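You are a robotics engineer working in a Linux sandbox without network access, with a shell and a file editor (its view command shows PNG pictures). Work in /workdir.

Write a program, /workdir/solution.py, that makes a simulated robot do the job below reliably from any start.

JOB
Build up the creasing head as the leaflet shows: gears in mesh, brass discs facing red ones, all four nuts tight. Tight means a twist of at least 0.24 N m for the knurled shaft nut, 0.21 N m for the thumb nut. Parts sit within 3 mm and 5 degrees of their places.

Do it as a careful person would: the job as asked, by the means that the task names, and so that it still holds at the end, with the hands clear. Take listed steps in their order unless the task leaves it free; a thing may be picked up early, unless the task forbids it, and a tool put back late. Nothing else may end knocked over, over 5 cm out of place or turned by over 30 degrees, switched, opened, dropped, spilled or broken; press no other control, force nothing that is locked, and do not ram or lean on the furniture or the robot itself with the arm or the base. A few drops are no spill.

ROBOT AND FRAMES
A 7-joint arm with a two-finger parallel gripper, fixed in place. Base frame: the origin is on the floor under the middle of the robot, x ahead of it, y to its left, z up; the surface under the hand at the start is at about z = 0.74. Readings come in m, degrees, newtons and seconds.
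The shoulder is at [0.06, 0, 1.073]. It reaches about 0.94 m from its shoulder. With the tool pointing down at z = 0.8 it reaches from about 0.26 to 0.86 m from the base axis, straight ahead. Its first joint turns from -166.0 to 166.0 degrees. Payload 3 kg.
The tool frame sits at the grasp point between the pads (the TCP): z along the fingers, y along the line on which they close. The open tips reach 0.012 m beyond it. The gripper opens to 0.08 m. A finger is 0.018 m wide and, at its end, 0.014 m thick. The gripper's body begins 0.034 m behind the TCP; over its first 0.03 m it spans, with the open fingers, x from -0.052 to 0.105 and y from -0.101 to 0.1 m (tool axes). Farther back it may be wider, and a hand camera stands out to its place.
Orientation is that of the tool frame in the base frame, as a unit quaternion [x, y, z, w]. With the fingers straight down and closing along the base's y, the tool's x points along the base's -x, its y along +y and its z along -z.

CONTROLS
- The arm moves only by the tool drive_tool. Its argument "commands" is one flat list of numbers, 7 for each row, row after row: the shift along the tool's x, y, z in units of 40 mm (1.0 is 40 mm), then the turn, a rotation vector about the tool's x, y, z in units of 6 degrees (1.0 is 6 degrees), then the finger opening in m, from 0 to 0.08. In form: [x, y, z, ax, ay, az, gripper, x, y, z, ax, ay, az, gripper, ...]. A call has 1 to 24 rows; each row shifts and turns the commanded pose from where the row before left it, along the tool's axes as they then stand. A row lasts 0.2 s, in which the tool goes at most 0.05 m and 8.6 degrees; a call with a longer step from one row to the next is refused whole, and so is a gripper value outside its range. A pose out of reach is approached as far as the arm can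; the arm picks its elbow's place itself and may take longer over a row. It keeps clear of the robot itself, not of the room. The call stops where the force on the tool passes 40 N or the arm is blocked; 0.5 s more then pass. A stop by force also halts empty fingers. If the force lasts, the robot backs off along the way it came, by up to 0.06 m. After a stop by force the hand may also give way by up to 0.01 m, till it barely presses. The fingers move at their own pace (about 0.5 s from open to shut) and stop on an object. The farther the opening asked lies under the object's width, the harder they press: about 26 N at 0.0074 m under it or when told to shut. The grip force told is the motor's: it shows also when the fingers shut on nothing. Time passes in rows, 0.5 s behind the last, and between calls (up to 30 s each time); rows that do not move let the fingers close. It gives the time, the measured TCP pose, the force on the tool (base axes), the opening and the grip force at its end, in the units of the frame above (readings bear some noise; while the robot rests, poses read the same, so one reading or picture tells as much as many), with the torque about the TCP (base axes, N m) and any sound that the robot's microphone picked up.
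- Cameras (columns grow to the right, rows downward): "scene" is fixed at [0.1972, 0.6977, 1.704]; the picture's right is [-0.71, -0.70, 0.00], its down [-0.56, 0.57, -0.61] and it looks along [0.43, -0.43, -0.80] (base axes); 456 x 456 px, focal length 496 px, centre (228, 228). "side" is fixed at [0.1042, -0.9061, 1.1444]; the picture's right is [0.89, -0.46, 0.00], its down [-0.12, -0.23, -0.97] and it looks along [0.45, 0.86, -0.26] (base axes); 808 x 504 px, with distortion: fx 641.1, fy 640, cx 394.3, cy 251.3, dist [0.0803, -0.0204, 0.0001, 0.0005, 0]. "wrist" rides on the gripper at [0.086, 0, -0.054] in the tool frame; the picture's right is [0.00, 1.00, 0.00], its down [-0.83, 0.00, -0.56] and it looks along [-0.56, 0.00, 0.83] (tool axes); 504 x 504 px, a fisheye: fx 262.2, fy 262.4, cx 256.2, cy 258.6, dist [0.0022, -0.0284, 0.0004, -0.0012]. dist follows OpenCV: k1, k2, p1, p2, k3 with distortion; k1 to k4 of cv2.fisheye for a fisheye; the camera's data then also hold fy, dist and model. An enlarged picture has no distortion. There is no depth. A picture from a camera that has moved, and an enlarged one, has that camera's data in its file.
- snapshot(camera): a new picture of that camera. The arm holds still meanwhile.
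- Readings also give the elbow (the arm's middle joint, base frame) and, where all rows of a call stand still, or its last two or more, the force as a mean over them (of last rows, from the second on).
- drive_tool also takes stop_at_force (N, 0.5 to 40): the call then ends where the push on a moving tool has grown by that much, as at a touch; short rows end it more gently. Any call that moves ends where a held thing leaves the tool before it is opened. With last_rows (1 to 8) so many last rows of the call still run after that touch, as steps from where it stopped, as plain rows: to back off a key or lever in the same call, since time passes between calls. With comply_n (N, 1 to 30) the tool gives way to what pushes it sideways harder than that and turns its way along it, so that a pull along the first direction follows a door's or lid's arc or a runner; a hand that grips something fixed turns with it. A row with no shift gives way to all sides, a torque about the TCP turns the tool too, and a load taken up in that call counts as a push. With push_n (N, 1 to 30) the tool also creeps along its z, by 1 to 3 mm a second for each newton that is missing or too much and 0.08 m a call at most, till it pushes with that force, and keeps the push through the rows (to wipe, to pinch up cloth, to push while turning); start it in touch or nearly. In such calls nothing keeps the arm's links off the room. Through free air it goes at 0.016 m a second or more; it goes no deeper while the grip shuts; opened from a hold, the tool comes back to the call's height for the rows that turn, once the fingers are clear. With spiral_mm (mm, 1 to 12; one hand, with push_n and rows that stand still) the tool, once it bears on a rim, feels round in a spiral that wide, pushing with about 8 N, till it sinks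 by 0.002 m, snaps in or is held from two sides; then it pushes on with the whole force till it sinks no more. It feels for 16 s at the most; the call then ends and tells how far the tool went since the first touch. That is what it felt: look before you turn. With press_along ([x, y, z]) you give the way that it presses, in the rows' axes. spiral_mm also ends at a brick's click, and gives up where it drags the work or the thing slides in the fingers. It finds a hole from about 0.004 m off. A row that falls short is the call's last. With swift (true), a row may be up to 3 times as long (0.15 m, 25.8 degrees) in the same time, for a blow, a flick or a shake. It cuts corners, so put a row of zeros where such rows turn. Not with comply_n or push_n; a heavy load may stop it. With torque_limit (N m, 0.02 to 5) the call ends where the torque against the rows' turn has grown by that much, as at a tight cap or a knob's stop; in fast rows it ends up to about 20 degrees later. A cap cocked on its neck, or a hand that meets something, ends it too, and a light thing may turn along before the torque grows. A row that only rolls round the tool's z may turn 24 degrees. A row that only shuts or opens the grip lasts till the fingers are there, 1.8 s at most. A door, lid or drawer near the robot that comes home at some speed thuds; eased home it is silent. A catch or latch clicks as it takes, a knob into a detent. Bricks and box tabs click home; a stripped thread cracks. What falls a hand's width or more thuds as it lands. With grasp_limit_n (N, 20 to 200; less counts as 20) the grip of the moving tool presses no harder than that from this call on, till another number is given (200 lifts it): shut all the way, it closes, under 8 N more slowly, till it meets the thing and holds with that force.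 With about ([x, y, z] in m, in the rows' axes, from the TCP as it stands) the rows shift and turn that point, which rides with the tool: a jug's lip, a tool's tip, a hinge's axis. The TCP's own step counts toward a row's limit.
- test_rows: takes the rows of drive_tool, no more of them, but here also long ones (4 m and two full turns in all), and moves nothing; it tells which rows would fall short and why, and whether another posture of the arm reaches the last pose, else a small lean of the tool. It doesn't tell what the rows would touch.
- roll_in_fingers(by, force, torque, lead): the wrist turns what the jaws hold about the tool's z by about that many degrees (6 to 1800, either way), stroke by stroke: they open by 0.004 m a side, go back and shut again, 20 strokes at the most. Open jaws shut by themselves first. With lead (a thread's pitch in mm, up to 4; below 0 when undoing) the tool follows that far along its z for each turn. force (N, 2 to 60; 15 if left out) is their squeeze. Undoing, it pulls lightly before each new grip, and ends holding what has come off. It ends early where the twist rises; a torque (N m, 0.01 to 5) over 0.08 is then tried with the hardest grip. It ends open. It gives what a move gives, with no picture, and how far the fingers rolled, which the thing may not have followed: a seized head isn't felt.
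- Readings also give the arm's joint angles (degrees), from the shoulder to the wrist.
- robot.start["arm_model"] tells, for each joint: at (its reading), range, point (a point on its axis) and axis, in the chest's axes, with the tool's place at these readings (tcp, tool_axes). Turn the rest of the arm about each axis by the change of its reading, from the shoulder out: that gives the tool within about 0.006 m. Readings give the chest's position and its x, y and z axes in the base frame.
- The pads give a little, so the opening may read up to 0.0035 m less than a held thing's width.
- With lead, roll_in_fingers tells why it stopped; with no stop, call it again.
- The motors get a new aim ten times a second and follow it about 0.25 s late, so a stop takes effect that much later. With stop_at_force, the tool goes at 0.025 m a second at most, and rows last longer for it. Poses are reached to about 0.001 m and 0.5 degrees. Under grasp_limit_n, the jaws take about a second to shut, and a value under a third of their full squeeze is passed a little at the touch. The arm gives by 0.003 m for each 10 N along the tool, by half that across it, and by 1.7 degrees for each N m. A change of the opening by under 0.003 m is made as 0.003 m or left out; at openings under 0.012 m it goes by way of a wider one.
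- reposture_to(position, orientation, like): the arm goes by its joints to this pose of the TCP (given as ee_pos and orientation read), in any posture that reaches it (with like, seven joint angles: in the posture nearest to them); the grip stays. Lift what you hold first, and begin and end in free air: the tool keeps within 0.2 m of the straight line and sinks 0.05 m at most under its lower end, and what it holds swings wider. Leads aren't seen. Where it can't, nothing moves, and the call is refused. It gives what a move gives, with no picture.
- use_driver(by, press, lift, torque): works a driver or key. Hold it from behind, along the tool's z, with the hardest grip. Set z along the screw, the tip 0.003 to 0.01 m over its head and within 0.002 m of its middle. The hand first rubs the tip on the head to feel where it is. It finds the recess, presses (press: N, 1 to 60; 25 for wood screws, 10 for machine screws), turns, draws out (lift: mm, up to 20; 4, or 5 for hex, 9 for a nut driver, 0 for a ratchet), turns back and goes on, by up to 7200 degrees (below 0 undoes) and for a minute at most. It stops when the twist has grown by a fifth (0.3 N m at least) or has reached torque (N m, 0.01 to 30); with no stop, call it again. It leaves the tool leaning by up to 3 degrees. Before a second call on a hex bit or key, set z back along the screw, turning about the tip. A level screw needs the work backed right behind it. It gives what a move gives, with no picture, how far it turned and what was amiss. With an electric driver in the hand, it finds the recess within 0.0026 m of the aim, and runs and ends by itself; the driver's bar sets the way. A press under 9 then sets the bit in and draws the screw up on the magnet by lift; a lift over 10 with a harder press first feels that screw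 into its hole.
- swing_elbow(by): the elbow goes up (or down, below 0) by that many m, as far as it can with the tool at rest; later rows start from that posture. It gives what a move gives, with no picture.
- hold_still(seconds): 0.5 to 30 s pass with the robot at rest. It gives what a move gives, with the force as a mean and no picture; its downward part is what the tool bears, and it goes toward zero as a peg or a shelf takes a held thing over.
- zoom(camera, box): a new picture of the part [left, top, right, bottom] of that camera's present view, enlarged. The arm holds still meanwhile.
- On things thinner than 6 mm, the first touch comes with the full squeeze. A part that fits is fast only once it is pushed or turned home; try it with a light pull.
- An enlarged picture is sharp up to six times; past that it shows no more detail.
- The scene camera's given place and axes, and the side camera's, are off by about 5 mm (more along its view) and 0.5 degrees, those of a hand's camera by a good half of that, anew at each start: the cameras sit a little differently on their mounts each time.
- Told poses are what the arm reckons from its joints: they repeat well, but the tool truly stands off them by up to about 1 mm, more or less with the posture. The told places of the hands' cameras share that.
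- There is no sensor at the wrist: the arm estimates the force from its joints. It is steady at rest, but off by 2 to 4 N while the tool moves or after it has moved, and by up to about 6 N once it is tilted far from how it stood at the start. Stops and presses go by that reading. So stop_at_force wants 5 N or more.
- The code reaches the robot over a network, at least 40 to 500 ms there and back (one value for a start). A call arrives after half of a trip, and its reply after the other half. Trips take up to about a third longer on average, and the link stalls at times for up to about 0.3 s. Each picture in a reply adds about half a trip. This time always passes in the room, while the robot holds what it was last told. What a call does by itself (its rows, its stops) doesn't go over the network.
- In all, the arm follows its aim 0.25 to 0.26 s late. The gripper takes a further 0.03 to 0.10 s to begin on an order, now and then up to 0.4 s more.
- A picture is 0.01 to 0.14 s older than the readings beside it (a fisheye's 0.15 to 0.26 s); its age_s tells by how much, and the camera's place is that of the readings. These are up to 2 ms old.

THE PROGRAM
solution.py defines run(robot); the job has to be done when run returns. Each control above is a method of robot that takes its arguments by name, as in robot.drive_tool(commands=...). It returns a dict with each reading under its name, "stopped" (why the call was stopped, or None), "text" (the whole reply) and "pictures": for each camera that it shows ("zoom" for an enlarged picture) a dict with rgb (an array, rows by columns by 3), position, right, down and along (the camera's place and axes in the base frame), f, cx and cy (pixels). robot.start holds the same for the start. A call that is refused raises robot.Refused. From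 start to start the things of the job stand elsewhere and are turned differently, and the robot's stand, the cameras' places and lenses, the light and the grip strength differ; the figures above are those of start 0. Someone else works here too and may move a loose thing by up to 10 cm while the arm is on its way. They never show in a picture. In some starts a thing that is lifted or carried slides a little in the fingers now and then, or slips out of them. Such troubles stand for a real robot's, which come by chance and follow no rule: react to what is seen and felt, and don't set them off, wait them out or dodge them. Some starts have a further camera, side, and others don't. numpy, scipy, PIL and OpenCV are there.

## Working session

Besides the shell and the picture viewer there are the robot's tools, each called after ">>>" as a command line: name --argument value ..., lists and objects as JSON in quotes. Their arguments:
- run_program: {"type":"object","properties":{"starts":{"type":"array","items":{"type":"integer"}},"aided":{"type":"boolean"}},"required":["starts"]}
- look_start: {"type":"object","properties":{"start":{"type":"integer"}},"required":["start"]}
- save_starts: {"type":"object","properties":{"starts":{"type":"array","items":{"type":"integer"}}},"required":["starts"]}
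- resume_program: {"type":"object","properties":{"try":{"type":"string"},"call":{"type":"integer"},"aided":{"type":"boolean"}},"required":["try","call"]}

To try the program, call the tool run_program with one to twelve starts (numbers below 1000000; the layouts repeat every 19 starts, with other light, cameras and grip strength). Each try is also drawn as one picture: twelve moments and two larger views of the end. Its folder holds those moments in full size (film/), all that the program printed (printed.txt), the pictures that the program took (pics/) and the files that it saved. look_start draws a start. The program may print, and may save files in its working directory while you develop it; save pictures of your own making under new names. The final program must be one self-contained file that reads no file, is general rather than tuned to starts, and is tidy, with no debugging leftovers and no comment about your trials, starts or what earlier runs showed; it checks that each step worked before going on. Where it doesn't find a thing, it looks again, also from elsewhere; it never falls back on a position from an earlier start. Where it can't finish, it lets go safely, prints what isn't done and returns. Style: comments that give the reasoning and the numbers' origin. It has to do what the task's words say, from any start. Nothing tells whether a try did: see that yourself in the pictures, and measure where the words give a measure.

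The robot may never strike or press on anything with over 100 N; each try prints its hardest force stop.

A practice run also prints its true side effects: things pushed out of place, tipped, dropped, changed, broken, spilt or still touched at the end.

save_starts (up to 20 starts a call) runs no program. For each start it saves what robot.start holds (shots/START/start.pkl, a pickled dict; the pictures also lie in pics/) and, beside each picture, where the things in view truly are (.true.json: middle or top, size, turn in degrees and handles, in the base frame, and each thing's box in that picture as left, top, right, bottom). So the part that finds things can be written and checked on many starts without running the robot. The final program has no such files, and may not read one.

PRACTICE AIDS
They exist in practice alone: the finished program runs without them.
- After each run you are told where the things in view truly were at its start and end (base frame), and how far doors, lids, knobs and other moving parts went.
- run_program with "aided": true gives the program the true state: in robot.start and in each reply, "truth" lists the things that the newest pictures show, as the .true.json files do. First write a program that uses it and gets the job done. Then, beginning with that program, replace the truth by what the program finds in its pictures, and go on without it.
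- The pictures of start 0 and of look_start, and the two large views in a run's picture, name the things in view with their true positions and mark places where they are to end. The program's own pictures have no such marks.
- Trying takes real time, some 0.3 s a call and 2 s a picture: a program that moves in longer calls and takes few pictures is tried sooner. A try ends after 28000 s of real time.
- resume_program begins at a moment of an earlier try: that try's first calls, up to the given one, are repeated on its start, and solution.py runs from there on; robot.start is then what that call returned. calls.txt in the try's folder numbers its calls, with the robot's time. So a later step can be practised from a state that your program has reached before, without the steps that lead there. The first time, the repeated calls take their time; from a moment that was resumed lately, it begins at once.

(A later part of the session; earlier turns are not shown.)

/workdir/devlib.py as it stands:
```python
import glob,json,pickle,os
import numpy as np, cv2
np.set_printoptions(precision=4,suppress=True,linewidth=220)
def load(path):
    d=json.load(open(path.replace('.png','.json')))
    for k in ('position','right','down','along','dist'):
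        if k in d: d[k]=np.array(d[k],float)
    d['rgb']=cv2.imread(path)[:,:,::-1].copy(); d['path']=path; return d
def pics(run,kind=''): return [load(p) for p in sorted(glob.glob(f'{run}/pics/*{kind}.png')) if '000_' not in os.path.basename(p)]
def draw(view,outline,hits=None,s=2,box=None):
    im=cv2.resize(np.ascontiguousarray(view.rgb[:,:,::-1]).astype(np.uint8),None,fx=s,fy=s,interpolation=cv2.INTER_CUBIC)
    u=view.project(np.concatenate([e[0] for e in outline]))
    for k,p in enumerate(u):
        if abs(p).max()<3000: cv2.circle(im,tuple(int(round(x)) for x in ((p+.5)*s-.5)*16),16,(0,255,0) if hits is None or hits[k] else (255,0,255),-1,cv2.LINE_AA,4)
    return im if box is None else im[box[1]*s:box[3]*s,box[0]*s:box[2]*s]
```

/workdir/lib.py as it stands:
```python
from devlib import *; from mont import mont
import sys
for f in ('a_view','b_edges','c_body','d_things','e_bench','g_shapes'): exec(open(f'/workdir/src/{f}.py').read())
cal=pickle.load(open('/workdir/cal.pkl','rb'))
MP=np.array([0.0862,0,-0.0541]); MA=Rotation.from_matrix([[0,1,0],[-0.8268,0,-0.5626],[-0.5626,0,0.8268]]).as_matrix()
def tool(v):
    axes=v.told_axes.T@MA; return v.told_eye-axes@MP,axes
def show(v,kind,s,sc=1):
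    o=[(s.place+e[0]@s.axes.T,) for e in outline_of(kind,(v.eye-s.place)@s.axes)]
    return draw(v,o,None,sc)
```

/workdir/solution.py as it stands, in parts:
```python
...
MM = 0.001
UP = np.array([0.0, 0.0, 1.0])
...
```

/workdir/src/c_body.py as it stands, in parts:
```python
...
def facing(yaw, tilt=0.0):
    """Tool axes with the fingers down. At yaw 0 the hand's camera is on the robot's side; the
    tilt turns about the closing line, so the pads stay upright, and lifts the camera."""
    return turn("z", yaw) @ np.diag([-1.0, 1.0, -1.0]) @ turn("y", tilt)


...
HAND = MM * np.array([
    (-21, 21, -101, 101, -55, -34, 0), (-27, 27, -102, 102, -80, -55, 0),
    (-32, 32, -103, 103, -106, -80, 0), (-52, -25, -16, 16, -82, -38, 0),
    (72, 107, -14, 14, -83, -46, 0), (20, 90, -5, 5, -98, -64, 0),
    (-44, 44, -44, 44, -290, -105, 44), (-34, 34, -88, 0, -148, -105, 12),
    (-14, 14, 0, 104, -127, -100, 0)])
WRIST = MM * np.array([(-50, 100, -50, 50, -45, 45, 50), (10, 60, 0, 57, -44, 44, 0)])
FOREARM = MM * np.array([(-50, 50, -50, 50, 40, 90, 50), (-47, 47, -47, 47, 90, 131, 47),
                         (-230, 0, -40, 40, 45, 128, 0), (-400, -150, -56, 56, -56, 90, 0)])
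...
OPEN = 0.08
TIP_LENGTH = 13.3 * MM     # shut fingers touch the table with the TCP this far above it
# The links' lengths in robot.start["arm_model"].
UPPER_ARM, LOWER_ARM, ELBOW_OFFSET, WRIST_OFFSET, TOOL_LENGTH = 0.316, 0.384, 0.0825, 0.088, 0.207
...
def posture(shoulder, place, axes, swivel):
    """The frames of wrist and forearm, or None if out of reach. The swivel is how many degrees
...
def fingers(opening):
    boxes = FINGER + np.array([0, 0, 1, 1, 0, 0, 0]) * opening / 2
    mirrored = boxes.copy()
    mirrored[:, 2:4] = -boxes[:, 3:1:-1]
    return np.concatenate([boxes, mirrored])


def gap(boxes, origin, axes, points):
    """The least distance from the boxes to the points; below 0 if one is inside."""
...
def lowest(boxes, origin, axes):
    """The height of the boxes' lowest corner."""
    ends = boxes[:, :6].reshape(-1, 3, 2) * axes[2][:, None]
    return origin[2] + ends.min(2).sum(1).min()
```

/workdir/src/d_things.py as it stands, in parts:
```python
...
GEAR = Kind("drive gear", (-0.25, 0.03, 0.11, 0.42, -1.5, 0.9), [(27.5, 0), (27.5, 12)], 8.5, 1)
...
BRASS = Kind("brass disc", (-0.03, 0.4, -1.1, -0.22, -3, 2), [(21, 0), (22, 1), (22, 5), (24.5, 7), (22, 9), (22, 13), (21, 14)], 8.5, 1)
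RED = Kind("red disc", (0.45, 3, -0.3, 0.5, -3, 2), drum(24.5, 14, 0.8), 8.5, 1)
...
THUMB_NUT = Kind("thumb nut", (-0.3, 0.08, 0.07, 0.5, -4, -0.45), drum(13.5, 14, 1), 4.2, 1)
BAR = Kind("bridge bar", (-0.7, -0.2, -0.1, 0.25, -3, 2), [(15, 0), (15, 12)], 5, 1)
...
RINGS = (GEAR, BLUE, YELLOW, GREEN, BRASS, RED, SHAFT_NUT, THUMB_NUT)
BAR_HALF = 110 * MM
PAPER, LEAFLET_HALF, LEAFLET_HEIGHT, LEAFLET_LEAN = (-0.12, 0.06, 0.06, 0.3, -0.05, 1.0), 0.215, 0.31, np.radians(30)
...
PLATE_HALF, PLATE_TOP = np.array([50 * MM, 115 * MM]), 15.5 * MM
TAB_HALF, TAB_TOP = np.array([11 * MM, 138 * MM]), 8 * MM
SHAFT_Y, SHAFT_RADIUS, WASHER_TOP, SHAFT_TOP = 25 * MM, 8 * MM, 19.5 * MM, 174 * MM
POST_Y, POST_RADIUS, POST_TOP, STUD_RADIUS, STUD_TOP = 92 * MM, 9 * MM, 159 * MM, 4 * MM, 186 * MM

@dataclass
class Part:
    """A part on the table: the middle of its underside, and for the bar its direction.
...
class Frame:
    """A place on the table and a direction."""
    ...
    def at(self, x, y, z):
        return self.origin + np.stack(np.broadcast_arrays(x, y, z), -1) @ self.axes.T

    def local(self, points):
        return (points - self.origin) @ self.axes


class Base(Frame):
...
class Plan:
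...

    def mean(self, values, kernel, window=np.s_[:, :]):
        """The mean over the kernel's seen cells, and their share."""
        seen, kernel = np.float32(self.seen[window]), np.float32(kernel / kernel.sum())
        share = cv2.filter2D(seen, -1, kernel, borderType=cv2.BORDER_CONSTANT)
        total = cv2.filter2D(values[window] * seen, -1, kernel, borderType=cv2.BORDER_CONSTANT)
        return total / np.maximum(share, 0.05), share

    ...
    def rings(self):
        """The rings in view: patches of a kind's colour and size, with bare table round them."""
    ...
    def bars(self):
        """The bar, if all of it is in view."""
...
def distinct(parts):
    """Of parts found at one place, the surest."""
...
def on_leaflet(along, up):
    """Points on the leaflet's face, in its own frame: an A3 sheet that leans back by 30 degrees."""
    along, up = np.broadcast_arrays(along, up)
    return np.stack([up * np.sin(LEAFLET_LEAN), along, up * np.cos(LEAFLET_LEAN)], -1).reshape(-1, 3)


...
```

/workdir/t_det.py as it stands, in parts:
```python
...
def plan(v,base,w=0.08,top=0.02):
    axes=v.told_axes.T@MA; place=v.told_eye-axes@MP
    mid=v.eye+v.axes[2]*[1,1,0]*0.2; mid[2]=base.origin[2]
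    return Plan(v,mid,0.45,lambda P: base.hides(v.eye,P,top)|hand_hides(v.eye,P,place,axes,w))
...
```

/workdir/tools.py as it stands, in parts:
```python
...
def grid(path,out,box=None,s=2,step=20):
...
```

View /workdir/v/a.png

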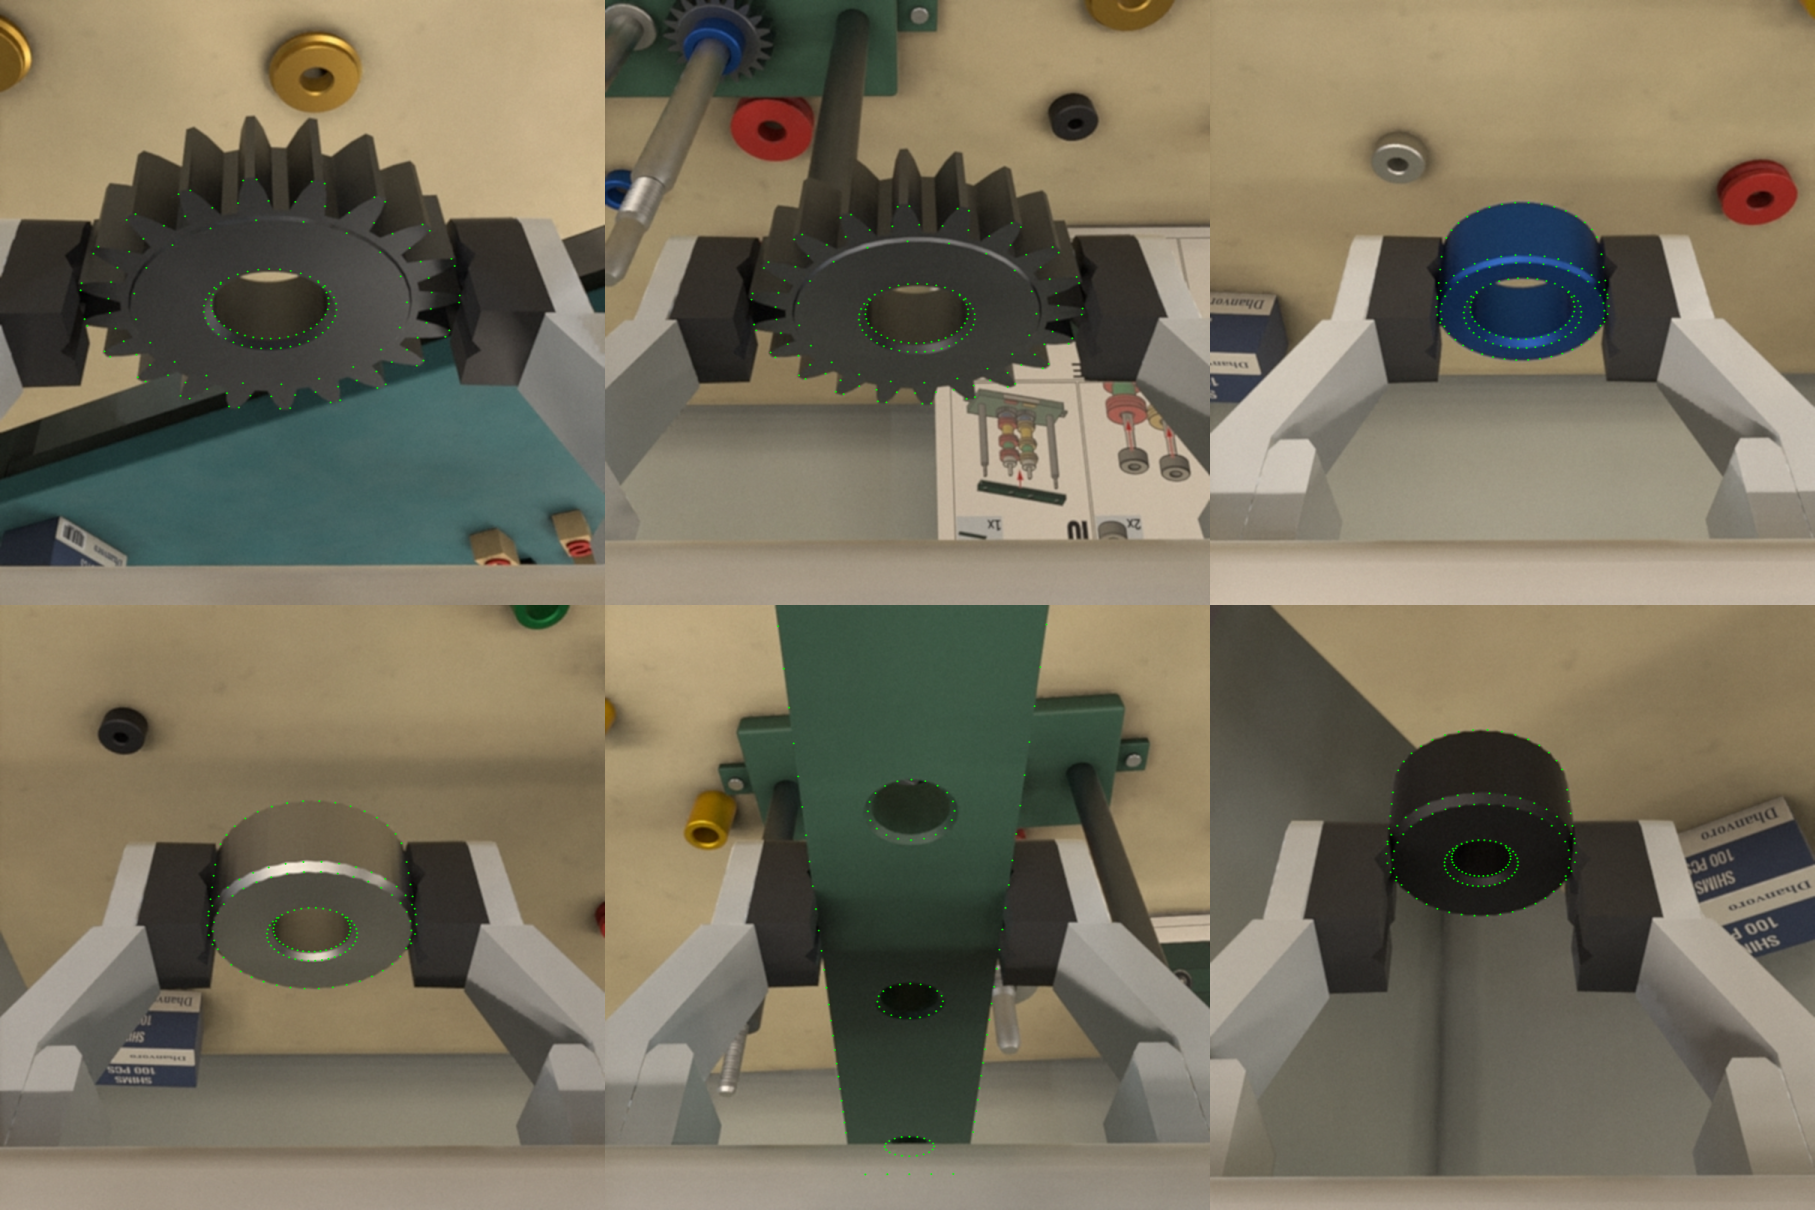

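```bash
cd /workdir && sed -n '/def roll/,$p' runs/011_start0/solution.py; tail -n 8 runs/011_start0/printed.txt | cut -c1-250; sed -n '/def roll/,$p' runs/012_start0/solution.py | tail -n 14;  cat runs/012_start0/printed.txt | cut -c1-200 | head -40
```

```text
    def roll(deg,opening,**kw):
        n=int(np.ceil(abs(deg)/24))
        a.state=robot.drive_tool(commands=[0,0,0,0,0,deg/n/6,opening]*n,**kw)
        a.aim=(a.aim[0],a.axes if a.state['stopped'] else a.aim[1]@turn('z',deg))
    inhand()
    p=B+[0,0.025,0]; z=a.place[2]-0.001
    a.move(p+[0,0,z],facing(90),opening=0.0)
    print(a.state['contact_force'],nut())
    roll(60,0.0,torque_limit=0.3); print(a.state['contact_force'],a.state['torque'],nut(),a.state['stopped'])
    for k in range(26):
        a.move(a.aim[0],opening=0.044); 
        roll(-120,0.044); z=max(z-0.00058,0.888); a.move(p+[0,0,z],facing(150)); a.move(a.aim[0],opening=0.0); t0=a.state['torque'][2]
        roll(120,0.0,torque_limit=0.35); s=a.state
        print(k,s['clock'],s['ee_pos'],s['contact_force'],t0,s['torque'],s['gripper_width'],nut(),s['stopped'],[ (k,v) for k,v in s.items() if 'sound' in k or 'hear' in k])
        if s['stopped']: print(s['text']); break
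    inhand()
    robot.save()
grip_force: 26.1
joint angles: [-8.6, 24.5, 16.3, 115.0, -9.7, 41.8, -82.1]
elbow: [0.2639, -0.0082, 1.3281]
joints allow a turn about the tool's z of: [240.0, -150.0]
chest position: [0.0003, -0.0, 1.0729]
chest axes: [[1.0, 0.0001, -0.0001], [-0.0001, 1.0, 0.0001], [0.0001, -0.0001, 1.0]]
stops so far: 2, the hardest at 79 N
stopped in row 4: the torque grew by the amount asked; the commanded pose is now the measured one
    def roll(deg,opening,**kw):
        n=int(np.ceil(abs(deg)/24))
        a.state=robot.drive_tool(commands=[0,0,0,0,0,deg/n/6,opening]*n,**kw)
        a.aim=(a.aim[0],a.axes if a.state['stopped'] else a.aim[1]@turn('z',deg))
    a.opening=0.0
    inhand()
    for k in range(30):
        roll(2 if k<20 else 5,0.0); s=a.state
        tq=[s['torque'][2]]+[robot.drive_tool(commands=[0]*7)['torque'][2] for _ in range(2)]
        print(k,round(np.degrees(np.arctan2(-a.axes[1,0],-a.axes[0,0])),1),tq,s['gripper_width'],nut(),s['stopped'],[l for l in s['text'].split('\n') if 'sound' in l or 'hear' in l or 'crack' in l])
    a.move(a.aim[0],opening=0.045); print(nut())
    robot.save()
0 94.1 [0.44, 0.44, 0.4] 0.0334 [(0.881, 117.0, 0)] None []
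1 91.9 [0.44, 0.4, 0.45] 0.0334 [(0.881, 115.0, 0)] None []
2 90.2 [0.4, 0.38, 0.39] 0.0334 [(0.881, 115.0, 0)] None []
3 88.1 [0.39, 0.39, 0.39] 0.0336 [(0.881, 115.0, 0)] None []
4 86.1 [0.32, 0.32, 0.29] 0.0336 [(0.881, 115.0, 0)] None []
5 83.8 [0.28, 0.29, 0.29] 0.0336 [(0.881, 115.0, 0)] None []
6 81.8 [0.3, 0.27, 0.28] 0.0336 [(0.881, 115.0, 0)] None []
7 79.9 [0.24, 0.23, 0.23] 0.0334 [(0.881, 115.0, 0)] None []
8 77.7 [0.17, 0.17, 0.17] 0.0334 [(0.881, 115.0, 0)] None []
9 75.6 [0.24, 0.23, 0.24] 0.0333 [(0.881, 115.0, 0)] None []
10 73.5 [0.23, 0.2, 0.2] 0.033 [(0.881, 115.0, 0)] None []
11 71.7 [0.23, 0.22, 0.22] 0.0328 [(0.881, 115.0, 0)] None []
12 70.0 [0.46, 0.44, 0.41] 0.0326 [(0.881, 114.0, 0)] None []
13 68.2 [0.49, 0.51, 0.48] 0.0326 [(0.881, 113.0, 0)] None []
14 66.3 [0.6, 0.55, 0.58] 0.0328 [(0.881, 113.0, 0)] None []
15 64.4 [0.56, 0.51, 0.54] 0.033 [(0.881, 113.0, 0)] None []
16 62.2 [0.42, 0.38, 0.4] 0.0333 [(0.881, 113.0, 0)] None []
17 60.3 [0.32, 0.28, 0.27] 0.0334 [(0.881, 113.0, 0)] None []
18 58.2 [0.33, 0.32, 0.27] 0.0334 [(0.881, 113.0, 0)] None []
19 56.3 [0.32, 0.32, 0.32] 0.0336 [(0.881, 113.0, 0)] None []
20 50.9 [0.25, 0.24, 0.2] 0.0336 [(0.881, 113.0, 0)] None []
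21 45.4 [0.08, 0.06, 0.06] 0.0334 [(0.881, 113.0, 0)] None []
22 40.7 [0.05, 0.06, 0.06] 0.033 [(0.881, 113.0, 0)] None []
23 36.2 [0.41, 0.4, 0.38] 0.0328 [(0.881, 113.0, 0)] None []
24 30.9 [0.28, 0.28, 0.28] 0.0334 [(0.881, 113.0, 0)] None []
25 25.7 [0.25, 0.21, 0.2] 0.0338 [(0.881, 113.0, 0)] None []
26 20.8 [0.2, 0.17, 0.14] 0.0338 [(0.881, 113.0, 0)] None []
27 17.2 [0.96, 0.79, 0.89] 0.0334 [(0.881, 113.0, 0)] None []
28 13.9 [1.83, 1.89, 1.72] 0.0331 [(0.881, 113.0, 0)] None []
29 10.5 [2.56, 2.61, 2.44] 0.0326 [(0.881, 113.0, 0)] None []
[(0.881, 113.0, 0)]
```

```bash
cd /workdir && cat > src/e_bench.py <<'E'


# ---------------------------------------------------------------- room for the hand
def column(foot, radius, low, high):
    """Points on an upright cylinder, under 6 mm apart round it and 12 mm apart along it."""
    angles = np.linspace(0, 2 * np.pi, int(radius / MM) + 4, endpoint=False)
    rim = foot + radius * np.stack([np.cos(angles), np.sin(angles), 0 * angles], 1)
    return (rim + np.arange(high, low, -12 * MM)[:, None, None] * UP).reshape(-1, 3)


def slab(frame, half, top):
    """Points on the upper edges of a block."""
    x, y = (np.linspace(-h, h, int(h / (3 * MM)) + 2) for h in half)
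    return np.concatenate([frame.at(x, side * half[1], top) for side in (-1, 1)]
                          + [frame.at(side * half[0], y, top) for side in (-1, 1)])


@dataclass(frozen=True)
class Grasp:
    """How the hand stands at a part. In tight spots it may stay higher by `lift`, or stand
    off along the closing line by `aside`, so that one finger draws the part in."""
    yaw: float
    tilt: float = 0.0
    opening: float = OPEN
    lift: float = 0.0
    aside: float = 0.0

    @property
    def axes(self):
        return facing(self.yaw, self.tilt)

    @property
    def plain(self):
        return not (self.tilt or self.lift or self.aside)

    def place(self, spot):
        """The TCP with the pads' ends round `spot` and their lowest corner just off the table."""
        _, y, z = self.axes.T
        height = -z[2] * TIP_LENGTH + np.hypot(*z[:2]) * 9 * MM + TIP_GAP + self.lift
        return spot - 6 * MM * z * [1, 1, 0] + self.aside * y + height * UP


class Bench:
    """What is known of the table: the base, how far it is built up, the leaflet, the parts."""

    def __init__(self, base, shoulder):
        self.base, self.shoulder, self.swivel = base, shoulder, 0.0
        self.leaflet = None
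        self.parts = []
        self.stack = {-1: WASHER_TOP, 1: WASHER_TOP}
        self.bridged = False
        # The table in front of the base, and where it was last seen bare.
        self.front = base.at(*np.meshgrid(np.arange(-0.4, -0.08, 0.005), np.arange(-0.4, 0.4, 0.005)), 0)
        self.bare = np.zeros(self.front.shape[:2], bool)

    def take_in(self, plan):
        """Brings the list of parts up to date with a new picture."""
        found = [part for part in plan.rings() + plan.bars() if not self.under_leaflet(part.place)]

        def outdated(old):
            for new in found:
                apart = np.linalg.norm(new.place - old.place)
                if old.kind is new.kind is BAR or apart < old.kind.radius + new.kind.radius - 8 * MM:
                    return apart > 1.5 * new.doubt or new.doubt < 1.3 * old.doubt
            seen, bare = plan.at(column(old.place, 0.75 * old.kind.radius, 0, 1 * MM))
            return bare.sum() > 0.6 * len(seen)

        self.parts = distinct([part for part in self.parts if not outdated(part)] + found)
        seen, bare = plan.at(self.front)
        self.bare[seen] = bare[seen]

    def under_leaflet(self, place):
        """The parts that are printed on the leaflet show there."""
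        if not self.leaflet:
            return False
        x, y, _ = self.leaflet.local(place)
        return x > -12 * MM and abs(y) < LEAFLET_HALF + 10 * MM

    def free_spots(self, radius, near):
        """Places in front of the base with bare table all round, within easy reach."""
        free = cv2.distanceTransform(np.pad(np.uint8(self.bare), 1), cv2.DIST_L2, 5)[1:-1, 1:-1] * 0.005
        spots, free = self.front[::3, ::3].reshape(-1, 3), free[::3, ::3].ravel()
        for point in self.loose_points()[::3]:
            free = np.minimum(free, np.linalg.norm((spots - point)[:, :2], axis=1))
        reach = np.linalg.norm((spots - self.shoulder)[:, :2], axis=1)
        cost = np.linalg.norm(spots - near, axis=1) + 20 * np.maximum(radius + 35 * MM - free, 0)
        cost[(free < radius + 10 * MM) | (reach < 0.38) | (reach > 0.7) | (self.base.local(spots)[:, 0] > -0.14)] = 9
        spots[:, 2] = self.base.origin[2]
        return [spots[k] for k in np.argsort(cost)[:200:5] if cost[k] < 9]

    def loose_points(self):
        points = [np.zeros((0, 3))]
        for part in self.parts:
            if part.kind is BAR:
                points.append(slab(Frame(part.place, part.yaw), (BAR_HALF, BAR.radius), BAR.height))
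            else:
                points.append(column(part.place, part.kind.radius, 5 * MM, part.kind.height))
        return np.concatenate(points)

    def obstacles(self):
        """Points on all that stands on the table. Each thing is taken as solid from its top
        down, so a pose that is free can also be reached from straight above."""
        base = self.base
        points = [self.loose_points(), slab(base, PLATE_HALF, PLATE_TOP), slab(base, TAB_HALF, TAB_TOP)]
        for side in (-1, 1):
            shaft, post = base.at(0, side * SHAFT_Y, 0), base.at(0, side * POST_Y, 0)
            points += [column(shaft, SHAFT_RADIUS, PLATE_TOP, SHAFT_TOP),
                       column(shaft, RED.radius, PLATE_TOP, self.stack[side]),
                       column(post, POST_RADIUS, PLATE_TOP, POST_TOP), column(post, STUD_RADIUS, POST_TOP, STUD_TOP)]
            if self.stack[side] > WASHER_TOP:
                points.append(column(shaft, GEAR.radius, WASHER_TOP, WASHER_TOP + GEAR.height))
            if self.bridged:
                points.append(column(post, THUMB_NUT.radius, POST_TOP, STUD_TOP))
        if self.bridged:
            points += [slab(base, (BAR.radius, BAR_HALF), top) for top in np.arange(POST_TOP + BAR.height, 0, -0.02)]
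        if self.leaflet:
            face = on_leaflet(np.linspace(-1, 1, 31)[:, None] * LEAFLET_HALF, np.linspace(0, LEAFLET_HEIGHT, 22))
            points.append(self.leaflet.at(*face.T))
        return np.concatenate(points)

    def room(self, place, axes, opening, points, least=-1.0):
        """How much more room than it needs the robot has at a pose; the sum is cut short once
        that is under `least`. Fingers need 3 mm and the hand 5. A touch of the wrist or forearm
        isn't felt, so they need 5 mm with the elbow 4 degrees to either side as well."""
        room = min(lowest(HAND, place, axes) - self.base.origin[2] - 6 * MM,
                   gap(HAND, place, axes, points) - 5 * MM)
        if room > least:
            room = min(room, gap(fingers(opening), place, axes, points) - 3 * MM)
        for swivel in (self.swivel - 4, self.swivel + 4):
            if room > least:
                links = posture(self.shoulder, place, axes, swivel)
                if links is None:
                    return -1.0
                room = min(room, gap(WRIST, *links[0], points) - 5 * MM, gap(FOREARM, *links[1], points) - 5 * MM)
        return room

    def yaws(self, place, usual, step=7.5):
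        """The yaws that the last joint allows there (-209..119 degrees, less a margin), in steps
        from the usual one, the nearest first."""
        bearing = np.degrees(np.arctan2(*(place - self.shoulder)[1::-1]))
        yaws = usual + step * np.arange(-int(360 / step), int(360 / step) + 1)
        return sorted(yaws[(yaws > bearing - 105) & (yaws < bearing + 195)], key=lambda yaw: abs(yaw - usual))

    def roomiest(self, groups, spot):
        """Goes through groups of grasps, the most wanted first, till one has 3 mm of room to
        spare. A later group has to be clearly better. Gives the grasp, or None, and its room."""
        points = self.obstacles()
        best, most = None, -2.5 * MM
        for group in groups:
            least = most + (1 * MM if best else 0)
            for grasp in group:
                room = self.room(grasp.place(spot), grasp.axes, grasp.opening, points, least)
                if room > least:
                    best, most, least = grasp, room, room + 0.2 * MM
                    if room > 3 * MM:
                        return best, most
            if most > 0.5 * MM and best.plain:
                break
        return best, most

    def grasp(self, part, tried=None):
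        """The best way to take a part: upright and deep if that can be done."""
        kind = part.kind
        yaws = self.yaws(part.place, part.yaw, 180) if kind is BAR else self.yaws(part.place, self.base.yaw + 90)
        openings = [min(2 * kind.radius + extra, OPEN) for extra in (16 * MM, 9 * MM)]
        # The pads keep 6.5 mm of a shallow grasp; the brass disc's rib lies 7 mm under its top.
        shallow = kind.height - (9 * MM if kind is BRASS else 6.5 * MM)
        aside = OPEN / 2 - kind.radius - 6.5 * MM

        def groups():
            if tried:
                yield [tried]
            for lift, asides in ((0, [0]), (shallow, [0]), (shallow, [-aside, aside])):
                for tilt in range(0, 45, 4):
                    yield [Grasp(yaw, sign * tilt, opening, lift, off) for off in asides
                           for opening in ([OPEN] if off else openings)
                           for yaw in yaws for sign in ((1, -1) if tilt else (1,))]

        return self.roomiest(groups(), part.place)
E
python - <<'E'
s=open('/workdir/src/c_body.py').read()
s=s.replace("# The links' lengths","TIP_GAP = 0.4 * MM\n# The links' lengths")
open('/workdir/src/c_body.py','w').write(s)
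s=open('/workdir/src/d_things.py').read()
s=s.replace('''    def mean(self, values''','''    def at(self, points):
        """Which of the points are in view, and which of them are bare table."""
        cells = np.rint((points - self.grid[0, 0])[..., :2] / self.STEP).astype(int)
        inside = np.all((cells >= 0) & (cells < len(self.grid)), -1)
        cells = tuple(np.moveaxis(cells * inside[..., None], -1, 0))
        return self.seen[cells] & inside, self.table[cells] & inside

    def mean(self, values''')
s=s.replace('@dataclass\nclass Part','@dataclass(eq=False)\nclass Part')
open('/workdir/src/d_things.py','w').write(s)
E
cat > t_feas.py <<'E'
from lib import *
PP=pickle.load(open('parts.pkl','rb')); K={k.name:k for k in RINGS+(BAR,)}
def bench(n):
    q=cal[n]; base=Base([*q[6:8],0.74],q[9]); b=Bench(base,np.array([.06,0,1.073])); b.leaflet=Frame([*PP[n][1][0][:2],0.74],PP[n][1][1])
    b.parts=[Part(K[nm],np.array([*p[:2],0.74]),d,y) for nm,p,d,y in PP[n][0]]
    b.parts=[p for p in b.parts if not b.under_leaflet(p.place)]
    return b
def txt(b,g,r): return 'NONE' if g is None else f'{g.yaw-b.base.yaw:.0f},{g.tilt}{"L" if g.lift else ""}{"A" if g.aside else ""},{r*1000:.0f}'
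if __name__=='__main__':
  for n in map(int,sys.argv[1:]):
    b=bench(n); out=[]; t0=time.time(); c=0
    for p in b.parts:
        res=[]
        for top in (WASHER_TOP,0.148):
            b.stack={-1:top,1:top}; b.bridged=top>0.1 and p.kind is THUMB_NUT
            res.append(b.grasp(p))
        if any(g is None or g.lift or r<0.001 for g,r in res):
            out.append(f"{p.kind.name.split()[-2]}{(b.base.local(p.place)[:2]*1000).round().astype(int).tolist()} "+'/'.join(txt(b,*x) for x in res))
        c+=res[1][0] is None or not res[1][0].plain
    print(n,f'{time.time()-t0:.0f}s staged',c,'; '.join(out),flush=True)
E
(python t_feas.py $(seq 0 2 18) > /tmp/a.txt & python t_feas.py $(seq 1 2 18) > /tmp/b.txt; wait; cat /tmp/a.txt /tmp/b.txt | sort -n)
```

```text
0 3s staged 5 
1 4s staged 4 
2 17s staged 6 shaft[186, -42] 22,-12L,5/22,-12L,5; blue[160, -122] -90,-12LA,2/-90,-12LA,2
3 7s staged 6 
4 3s staged 6 
5 10s staged 5 bridge[-70, -7] NONE/NONE; yellow[88, 98] 60,4L,5/165,-4L,5; blue[36, -136] 135,-16LA,4/135,-16LA,4
6 6s staged 8 bridge[-106, 25] -81,0LA,2/99,36LA,3
7 2s staged 3 
8 5s staged 6 
9 10s staged 7 drive[104, 139] 120,32LA,3/120,32LA,3
10 18s staged 5 red[145, -62] 135,8LA,-1/135,8LA,-1
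11 3s staged 6 
12 3s staged 4 
13 3s staged 7 bridge[-116, -48] 94,0,1/94,0LA,3
14 4s staged 4 
15 3s staged 4 
16 6s staged 4 brass[78, 36] -15,12,3/158,-8L,0
17 7s staged 7 bridge[-88, 75] NONE/NONE; green[233, -75] 172,24L,5/172,24L,3
18 13s staged 6 shaft[150, -47] NONE/NONE; blue[89, 70] 150,-8L,3/158,-8L,4; yellow[97, 3] 45,0L,4/150,0L,4
```

```bash
cd /workdir; ls; ls src; wc -l src/*.py; cat src/a_view.py src/b_edges.py
```

```text
cal.pkl
devlib.py
lib.py
lib0.py
mont.py
parts.pkl
pics
runs
shots
solution.py
src
start0
surv
t_base.py
t_body.py
t_cal.py
t_col.py
t_det.py
t_feas.py
t_feas2.py
t_fing.py
t_fit.py
t_leaf.py
t_leaf2.py
t_leaf3.py
t_plot.py
t_probe.py
t_spot.py
t_sw.py
t_x.py
tools.py
v
a_view.py
arm0.py
b_edges.py
c_body.py
d_things.py
dev.py
e_bench.py
f_arm.py
find0.py
g_shapes.py
test1.py
test2.py
test3.py
   87 src/a_view.py
   36 src/arm0.py
  113 src/b_edges.py
   84 src/c_body.py
  248 src/d_things.py
   28 src/dev.py
  179 src/e_bench.py
  127 src/f_arm.py
   29 src/find0.py
   91 src/g_shapes.py
   38 src/test1.py
   12 src/test2.py
   22 src/test3.py
 1094 total
import time
from dataclasses import dataclass

import cv2
import numpy as np
from scipy.ndimage import gaussian_filter1d
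from scipy.spatial.transform import Rotation

MM = 0.001
UP = np.array([0.0, 0.0, 1.0])


def unit(v):
    return v / np.maximum(np.linalg.norm(v, axis=-1, keepdims=True), 1e-12)


def cross(a, b):
    """Many times quicker than numpy's for one pair of vectors."""
    return np.array([a[1] * b[2] - a[2] * b[1], a[2] * b[0] - a[0] * b[2], a[0] * b[1] - a[1] * b[0]])


def turn(axis, degrees):
    return Rotation.from_euler(axis, degrees, degrees=True).as_matrix()


def wrap(degrees, period=360.0):
    return (degrees + period / 2) % period - period / 2


class View:
    """A picture with its camera. `mount` corrects the told pose: a shift and a
    rotation vector, both in the camera's own axes."""

    def __init__(self, picture, mount=None):
        self.picture = picture
        self.rgb = np.asarray(picture["rgb"], np.float32)
        self.focal = np.array([picture["f"], picture.get("fy", picture["f"])], float)
        # Pixel k spans k..k+1 in the told figures, but OpenCV puts its middle at k.
        self.centre = np.array([picture["cx"], picture["cy"]], float) - 0.5
        self.model = picture.get("model")
        self.dist = np.asarray(picture.get("dist", np.zeros(5)), float)
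        told = np.array([picture["right"], picture["down"], picture["along"]], float)
        self.told_axes = Rotation.from_matrix(told).as_matrix()
        self.told_eye = np.array(picture["position"], float)
        self.set_mount(np.zeros(6) if mount is None else mount)

    def set_mount(self, mount):
        self.eye = self.told_eye + mount[:3] @ self.told_axes
        self.axes = Rotation.from_rotvec(mount[3:]).as_matrix() @ self.told_axes

    def project(self, points):
        """Pixels of points in the base frame; far outside for what the lens can't see."""
        q = (np.asarray(points, float) - self.eye) @ self.axes.T
        k = self.dist
        if self.model == "fisheye":
            off = np.maximum(np.hypot(q[..., 0], q[..., 1]), 1e-9)
            angle = np.arctan2(off, q[..., 2])
            a2 = angle ** 2
            gain = angle * (1 + a2 * (k[0] + a2 * (k[1] + a2 * (k[2] + a2 * k[3])))) / off
            seen = angle < 1.08
        else:
            gain = 1 / np.maximum(q[..., 2], 1e-6)
            r2 = np.minimum((q[..., 0] ** 2 + q[..., 1] ** 2) * gain ** 2, 9.0)
            seen = r2 < (2.0 if self.model else 9.0)
            gain = gain * (1 + r2 * (k[0] + r2 * k[1]))
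        return np.where(seen[..., None], q[..., :2] * gain[..., None] * self.focal + self.centre, -1e4)

    def holds(self, pixels, margin=1.0):
        size = np.array(self.rgb.shape[1::-1]) - 1
        return np.all((pixels >= margin) & (pixels <= size - margin), axis=-1)

    def sample(self, pixels):
        grid = np.asarray(pixels, np.float32)
        grid = grid[None] if grid.ndim == 2 else grid
        colours = cv2.remap(self.rgb, grid, None, cv2.INTER_LINEAR, borderMode=cv2.BORDER_REPLICATE)
        return colours.reshape(np.shape(pixels)[:-1] + (3,))

    def colours(self, points):
        """The colours at points in the base frame, and which of them are in the picture."""
        pixels = self.project(points)
        return self.sample(pixels), self.holds(pixels)


def tint(rgb):
    """Log red/green, log blue/green and log brightness: light and colour cast only shift these."""
    log = np.log(np.maximum(rgb, 0) + 6.0)
    return np.stack([log[..., 0] - log[..., 1], log[..., 2] - log[..., 1], log.mean(-1)], -1)


# ---------------------------------------------------------------- fitting outlines
# An outline is a list of (points, tangents, outward, key): sample points on an edge, the
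# edge's direction, the way out of the body, and the RGB direction in which the colour
# should change on the way out (None: any change counts).

BRIGHTER = np.ones(3) / np.sqrt(3)
LESS_RED = np.array([-0.9, 0.3, 0.3])


def segment(start, end, outward, key=None, count=8):
    start, end = np.asarray(start, float), np.asarray(end, float)
    points = start + np.linspace(0.12, 0.88, count)[:, None] * (end - start)
    return points, np.tile(unit(end - start), (count, 1)), np.tile(outward, (count, 1)), key


def arc(middle, radius, angles, key=None, axes=np.eye(3)):
    """Part of a circle round the z of `axes`; a negative radius is the rim of a hole."""
    cos, sin = np.cos(angles)[:, None], np.sin(angles)[:, None]
    radial = cos * axes[:, 0] + sin * axes[:, 1]
    return middle + abs(radius) * radial, cos * axes[:, 1] - sin * axes[:, 0], np.sign(radius) * radial, key


def flanks(foot, radius, low, high, eye, key=None, count=12):
    """The two lines where an upright cylinder ends as seen from `eye`."""
    towards = (eye - foot) * [1, 1, 0]
    sine = min(radius / np.linalg.norm(towards), 0.95)
    towards = unit(towards)
    lines = []
    for side in (-1, 1):
        out = sine * towards + side * np.sqrt(1 - sine ** 2) * np.cross(UP, towards)
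        lines.append(segment(foot + radius * out + low * UP, foot + radius * out + high * UP, out, key, count))
    return lines


def in_picture(view, outline):
    """Each sample's pixel, the outward normal there, and its colour key."""
    points, tangents, outward = (np.concatenate([edge[k] for edge in outline]) for k in range(3))
    keys = np.concatenate([np.broadcast_to(np.zeros(3) if edge[3] is None else edge[3], edge[0].shape)
                           for edge in outline])
    pixels = view.project(points)
    along = unit(view.project(points + 1e-4 * tangents) - pixels)
    normals = np.stack([along[:, 1], -along[:, 0]], 1)
    normals *= np.sign(np.sum(normals * (view.project(points + 1e-4 * outward) - pixels), 1))[:, None]
    return pixels, normals, keys


def edge_profiles(view, pixels, normals, keys, reach):
    """How sharply the colour changes at each offset (px) along each normal."""
    offsets = np.arange(-np.ceil(reach) - 1, np.ceil(reach) + 1.25, 0.5)
    line = pixels[:, None] + offsets[:, None] * normals[:, None]
    across = np.stack([-normals[:, 1], normals[:, 0]], 1)[:, None]
    rgb = sum(view.sample(line + shift * across) for shift in (-1, 0, 1)) / 3
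    slope = gaussian_filter1d(rgb, 2.0, axis=1, order=1, mode="nearest")
    keyed = np.einsum("nok,nk->no", slope, keys)
    return offsets, np.where(keys.any(1)[:, None], np.maximum(keyed, 0), np.linalg.norm(slope, axis=2))


def find_edges(view, outline, reach):
    """The pixels of the picture's edges nearest the outline, their normals and weights."""
    pixels, normals, keys = in_picture(view, outline)
    offsets, strength = edge_profiles(view, pixels, normals, keys, reach)
    inner = strength[:, 1:-1]
    peaks = (inner > strength[:, :-2]) & (inner >= strength[:, 2:])
    best = np.argmax(inner * peaks * np.exp(-(offsets[1:-1] / reach) ** 2), 1)
    row = np.arange(len(best))
    left, top, right = (strength[row, best + k] for k in range(3))
    offset = offsets[best + 1] + 0.25 * (left - right) / np.minimum(left - 2 * top + right, -1e-6)
    # The grain makes slopes of about 0.5 grey levels a step; from 3 on an edge counts fully.
    weight = np.clip((top - 0.5) / 2.5, 0, 1) * peaks[row, best] * view.holds(pixels, 3)
    return pixels + np.clip(offset, -reach, reach)[:, None] * normals, normals, weight


def edge_scores(view, points, normals, blur):
    """For each row of points, how well the picture has edges there that run the right way.
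    Faint edges count nearly as much as strong ones."""
    blur = max(blur, 1.0)
    smooth, pixels = cv2.GaussianBlur(view.rgb, (0, 0), blur), np.float32(view.project(points))
    dx, dy = (cv2.remap(cv2.Sobel(smooth, -1, *order, scale=blur / 8), pixels, None, cv2.INTER_LINEAR)
              for order in ((1, 0), (0, 1)))
    x, y = np.float32(normals.T[..., None])
    across, along = np.linalg.norm(dx * x + dy * y, axis=-1), np.linalg.norm(dy * x - dx * y, axis=-1)
    return np.mean((across - along) / (across + along + 8), 1)


def fit_outlines(model, guess, spread, reaches):
    """Moves the parameters till the outlines of model(parameters), a list of (view, outline),
    lie on the pictures' edges. `spread` is how far each may be expected off its guess.
    Gives the parameters and, for each view, which samples found their edge."""
    guess, spread = np.asarray(guess, float), np.asarray(spread, float)
    scaled = np.zeros(len(guess))

    def misses(values):
        return np.concatenate([
            np.sum((view.project(np.concatenate([edge[0] for edge in outline])) - target) * normals, 1)
            for (view, outline), (target, normals, _) in zip(model(guess + spread * values), found)])

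    for reach in reaches:
        found = [find_edges(view, outline, reach) for view, outline in model(guess + spread * scaled)]
        trust = np.concatenate([weight for _, _, weight in found])
        miss = misses(scaled)
        slopes = np.stack([(misses(scaled + 1e-3 * row) - miss) / 1e-3 for row in np.eye(len(guess))], 1)
        slopes[trust == 0] = 0
        step = np.zeros(len(guess))
        for _ in range(8):
            # Edges of other things are outliers: their weight falls off with the miss.
            weight = trust / (1 + ((miss + slopes @ step) / (0.3 * reach)) ** 2) ** 2
            normal = (slopes.T * weight) @ slopes + np.eye(len(guess))
            step = np.linalg.solve(normal, -(slopes.T * weight) @ miss - scaled)
        scaled += step
    hits = (np.abs(misses(scaled)) < 0.6 * reaches[-1]) & (trust > 0.2)
    return guess + spread * scaled, np.split(hits, np.cumsum([len(f[2]) for f in found])[:-1])
```

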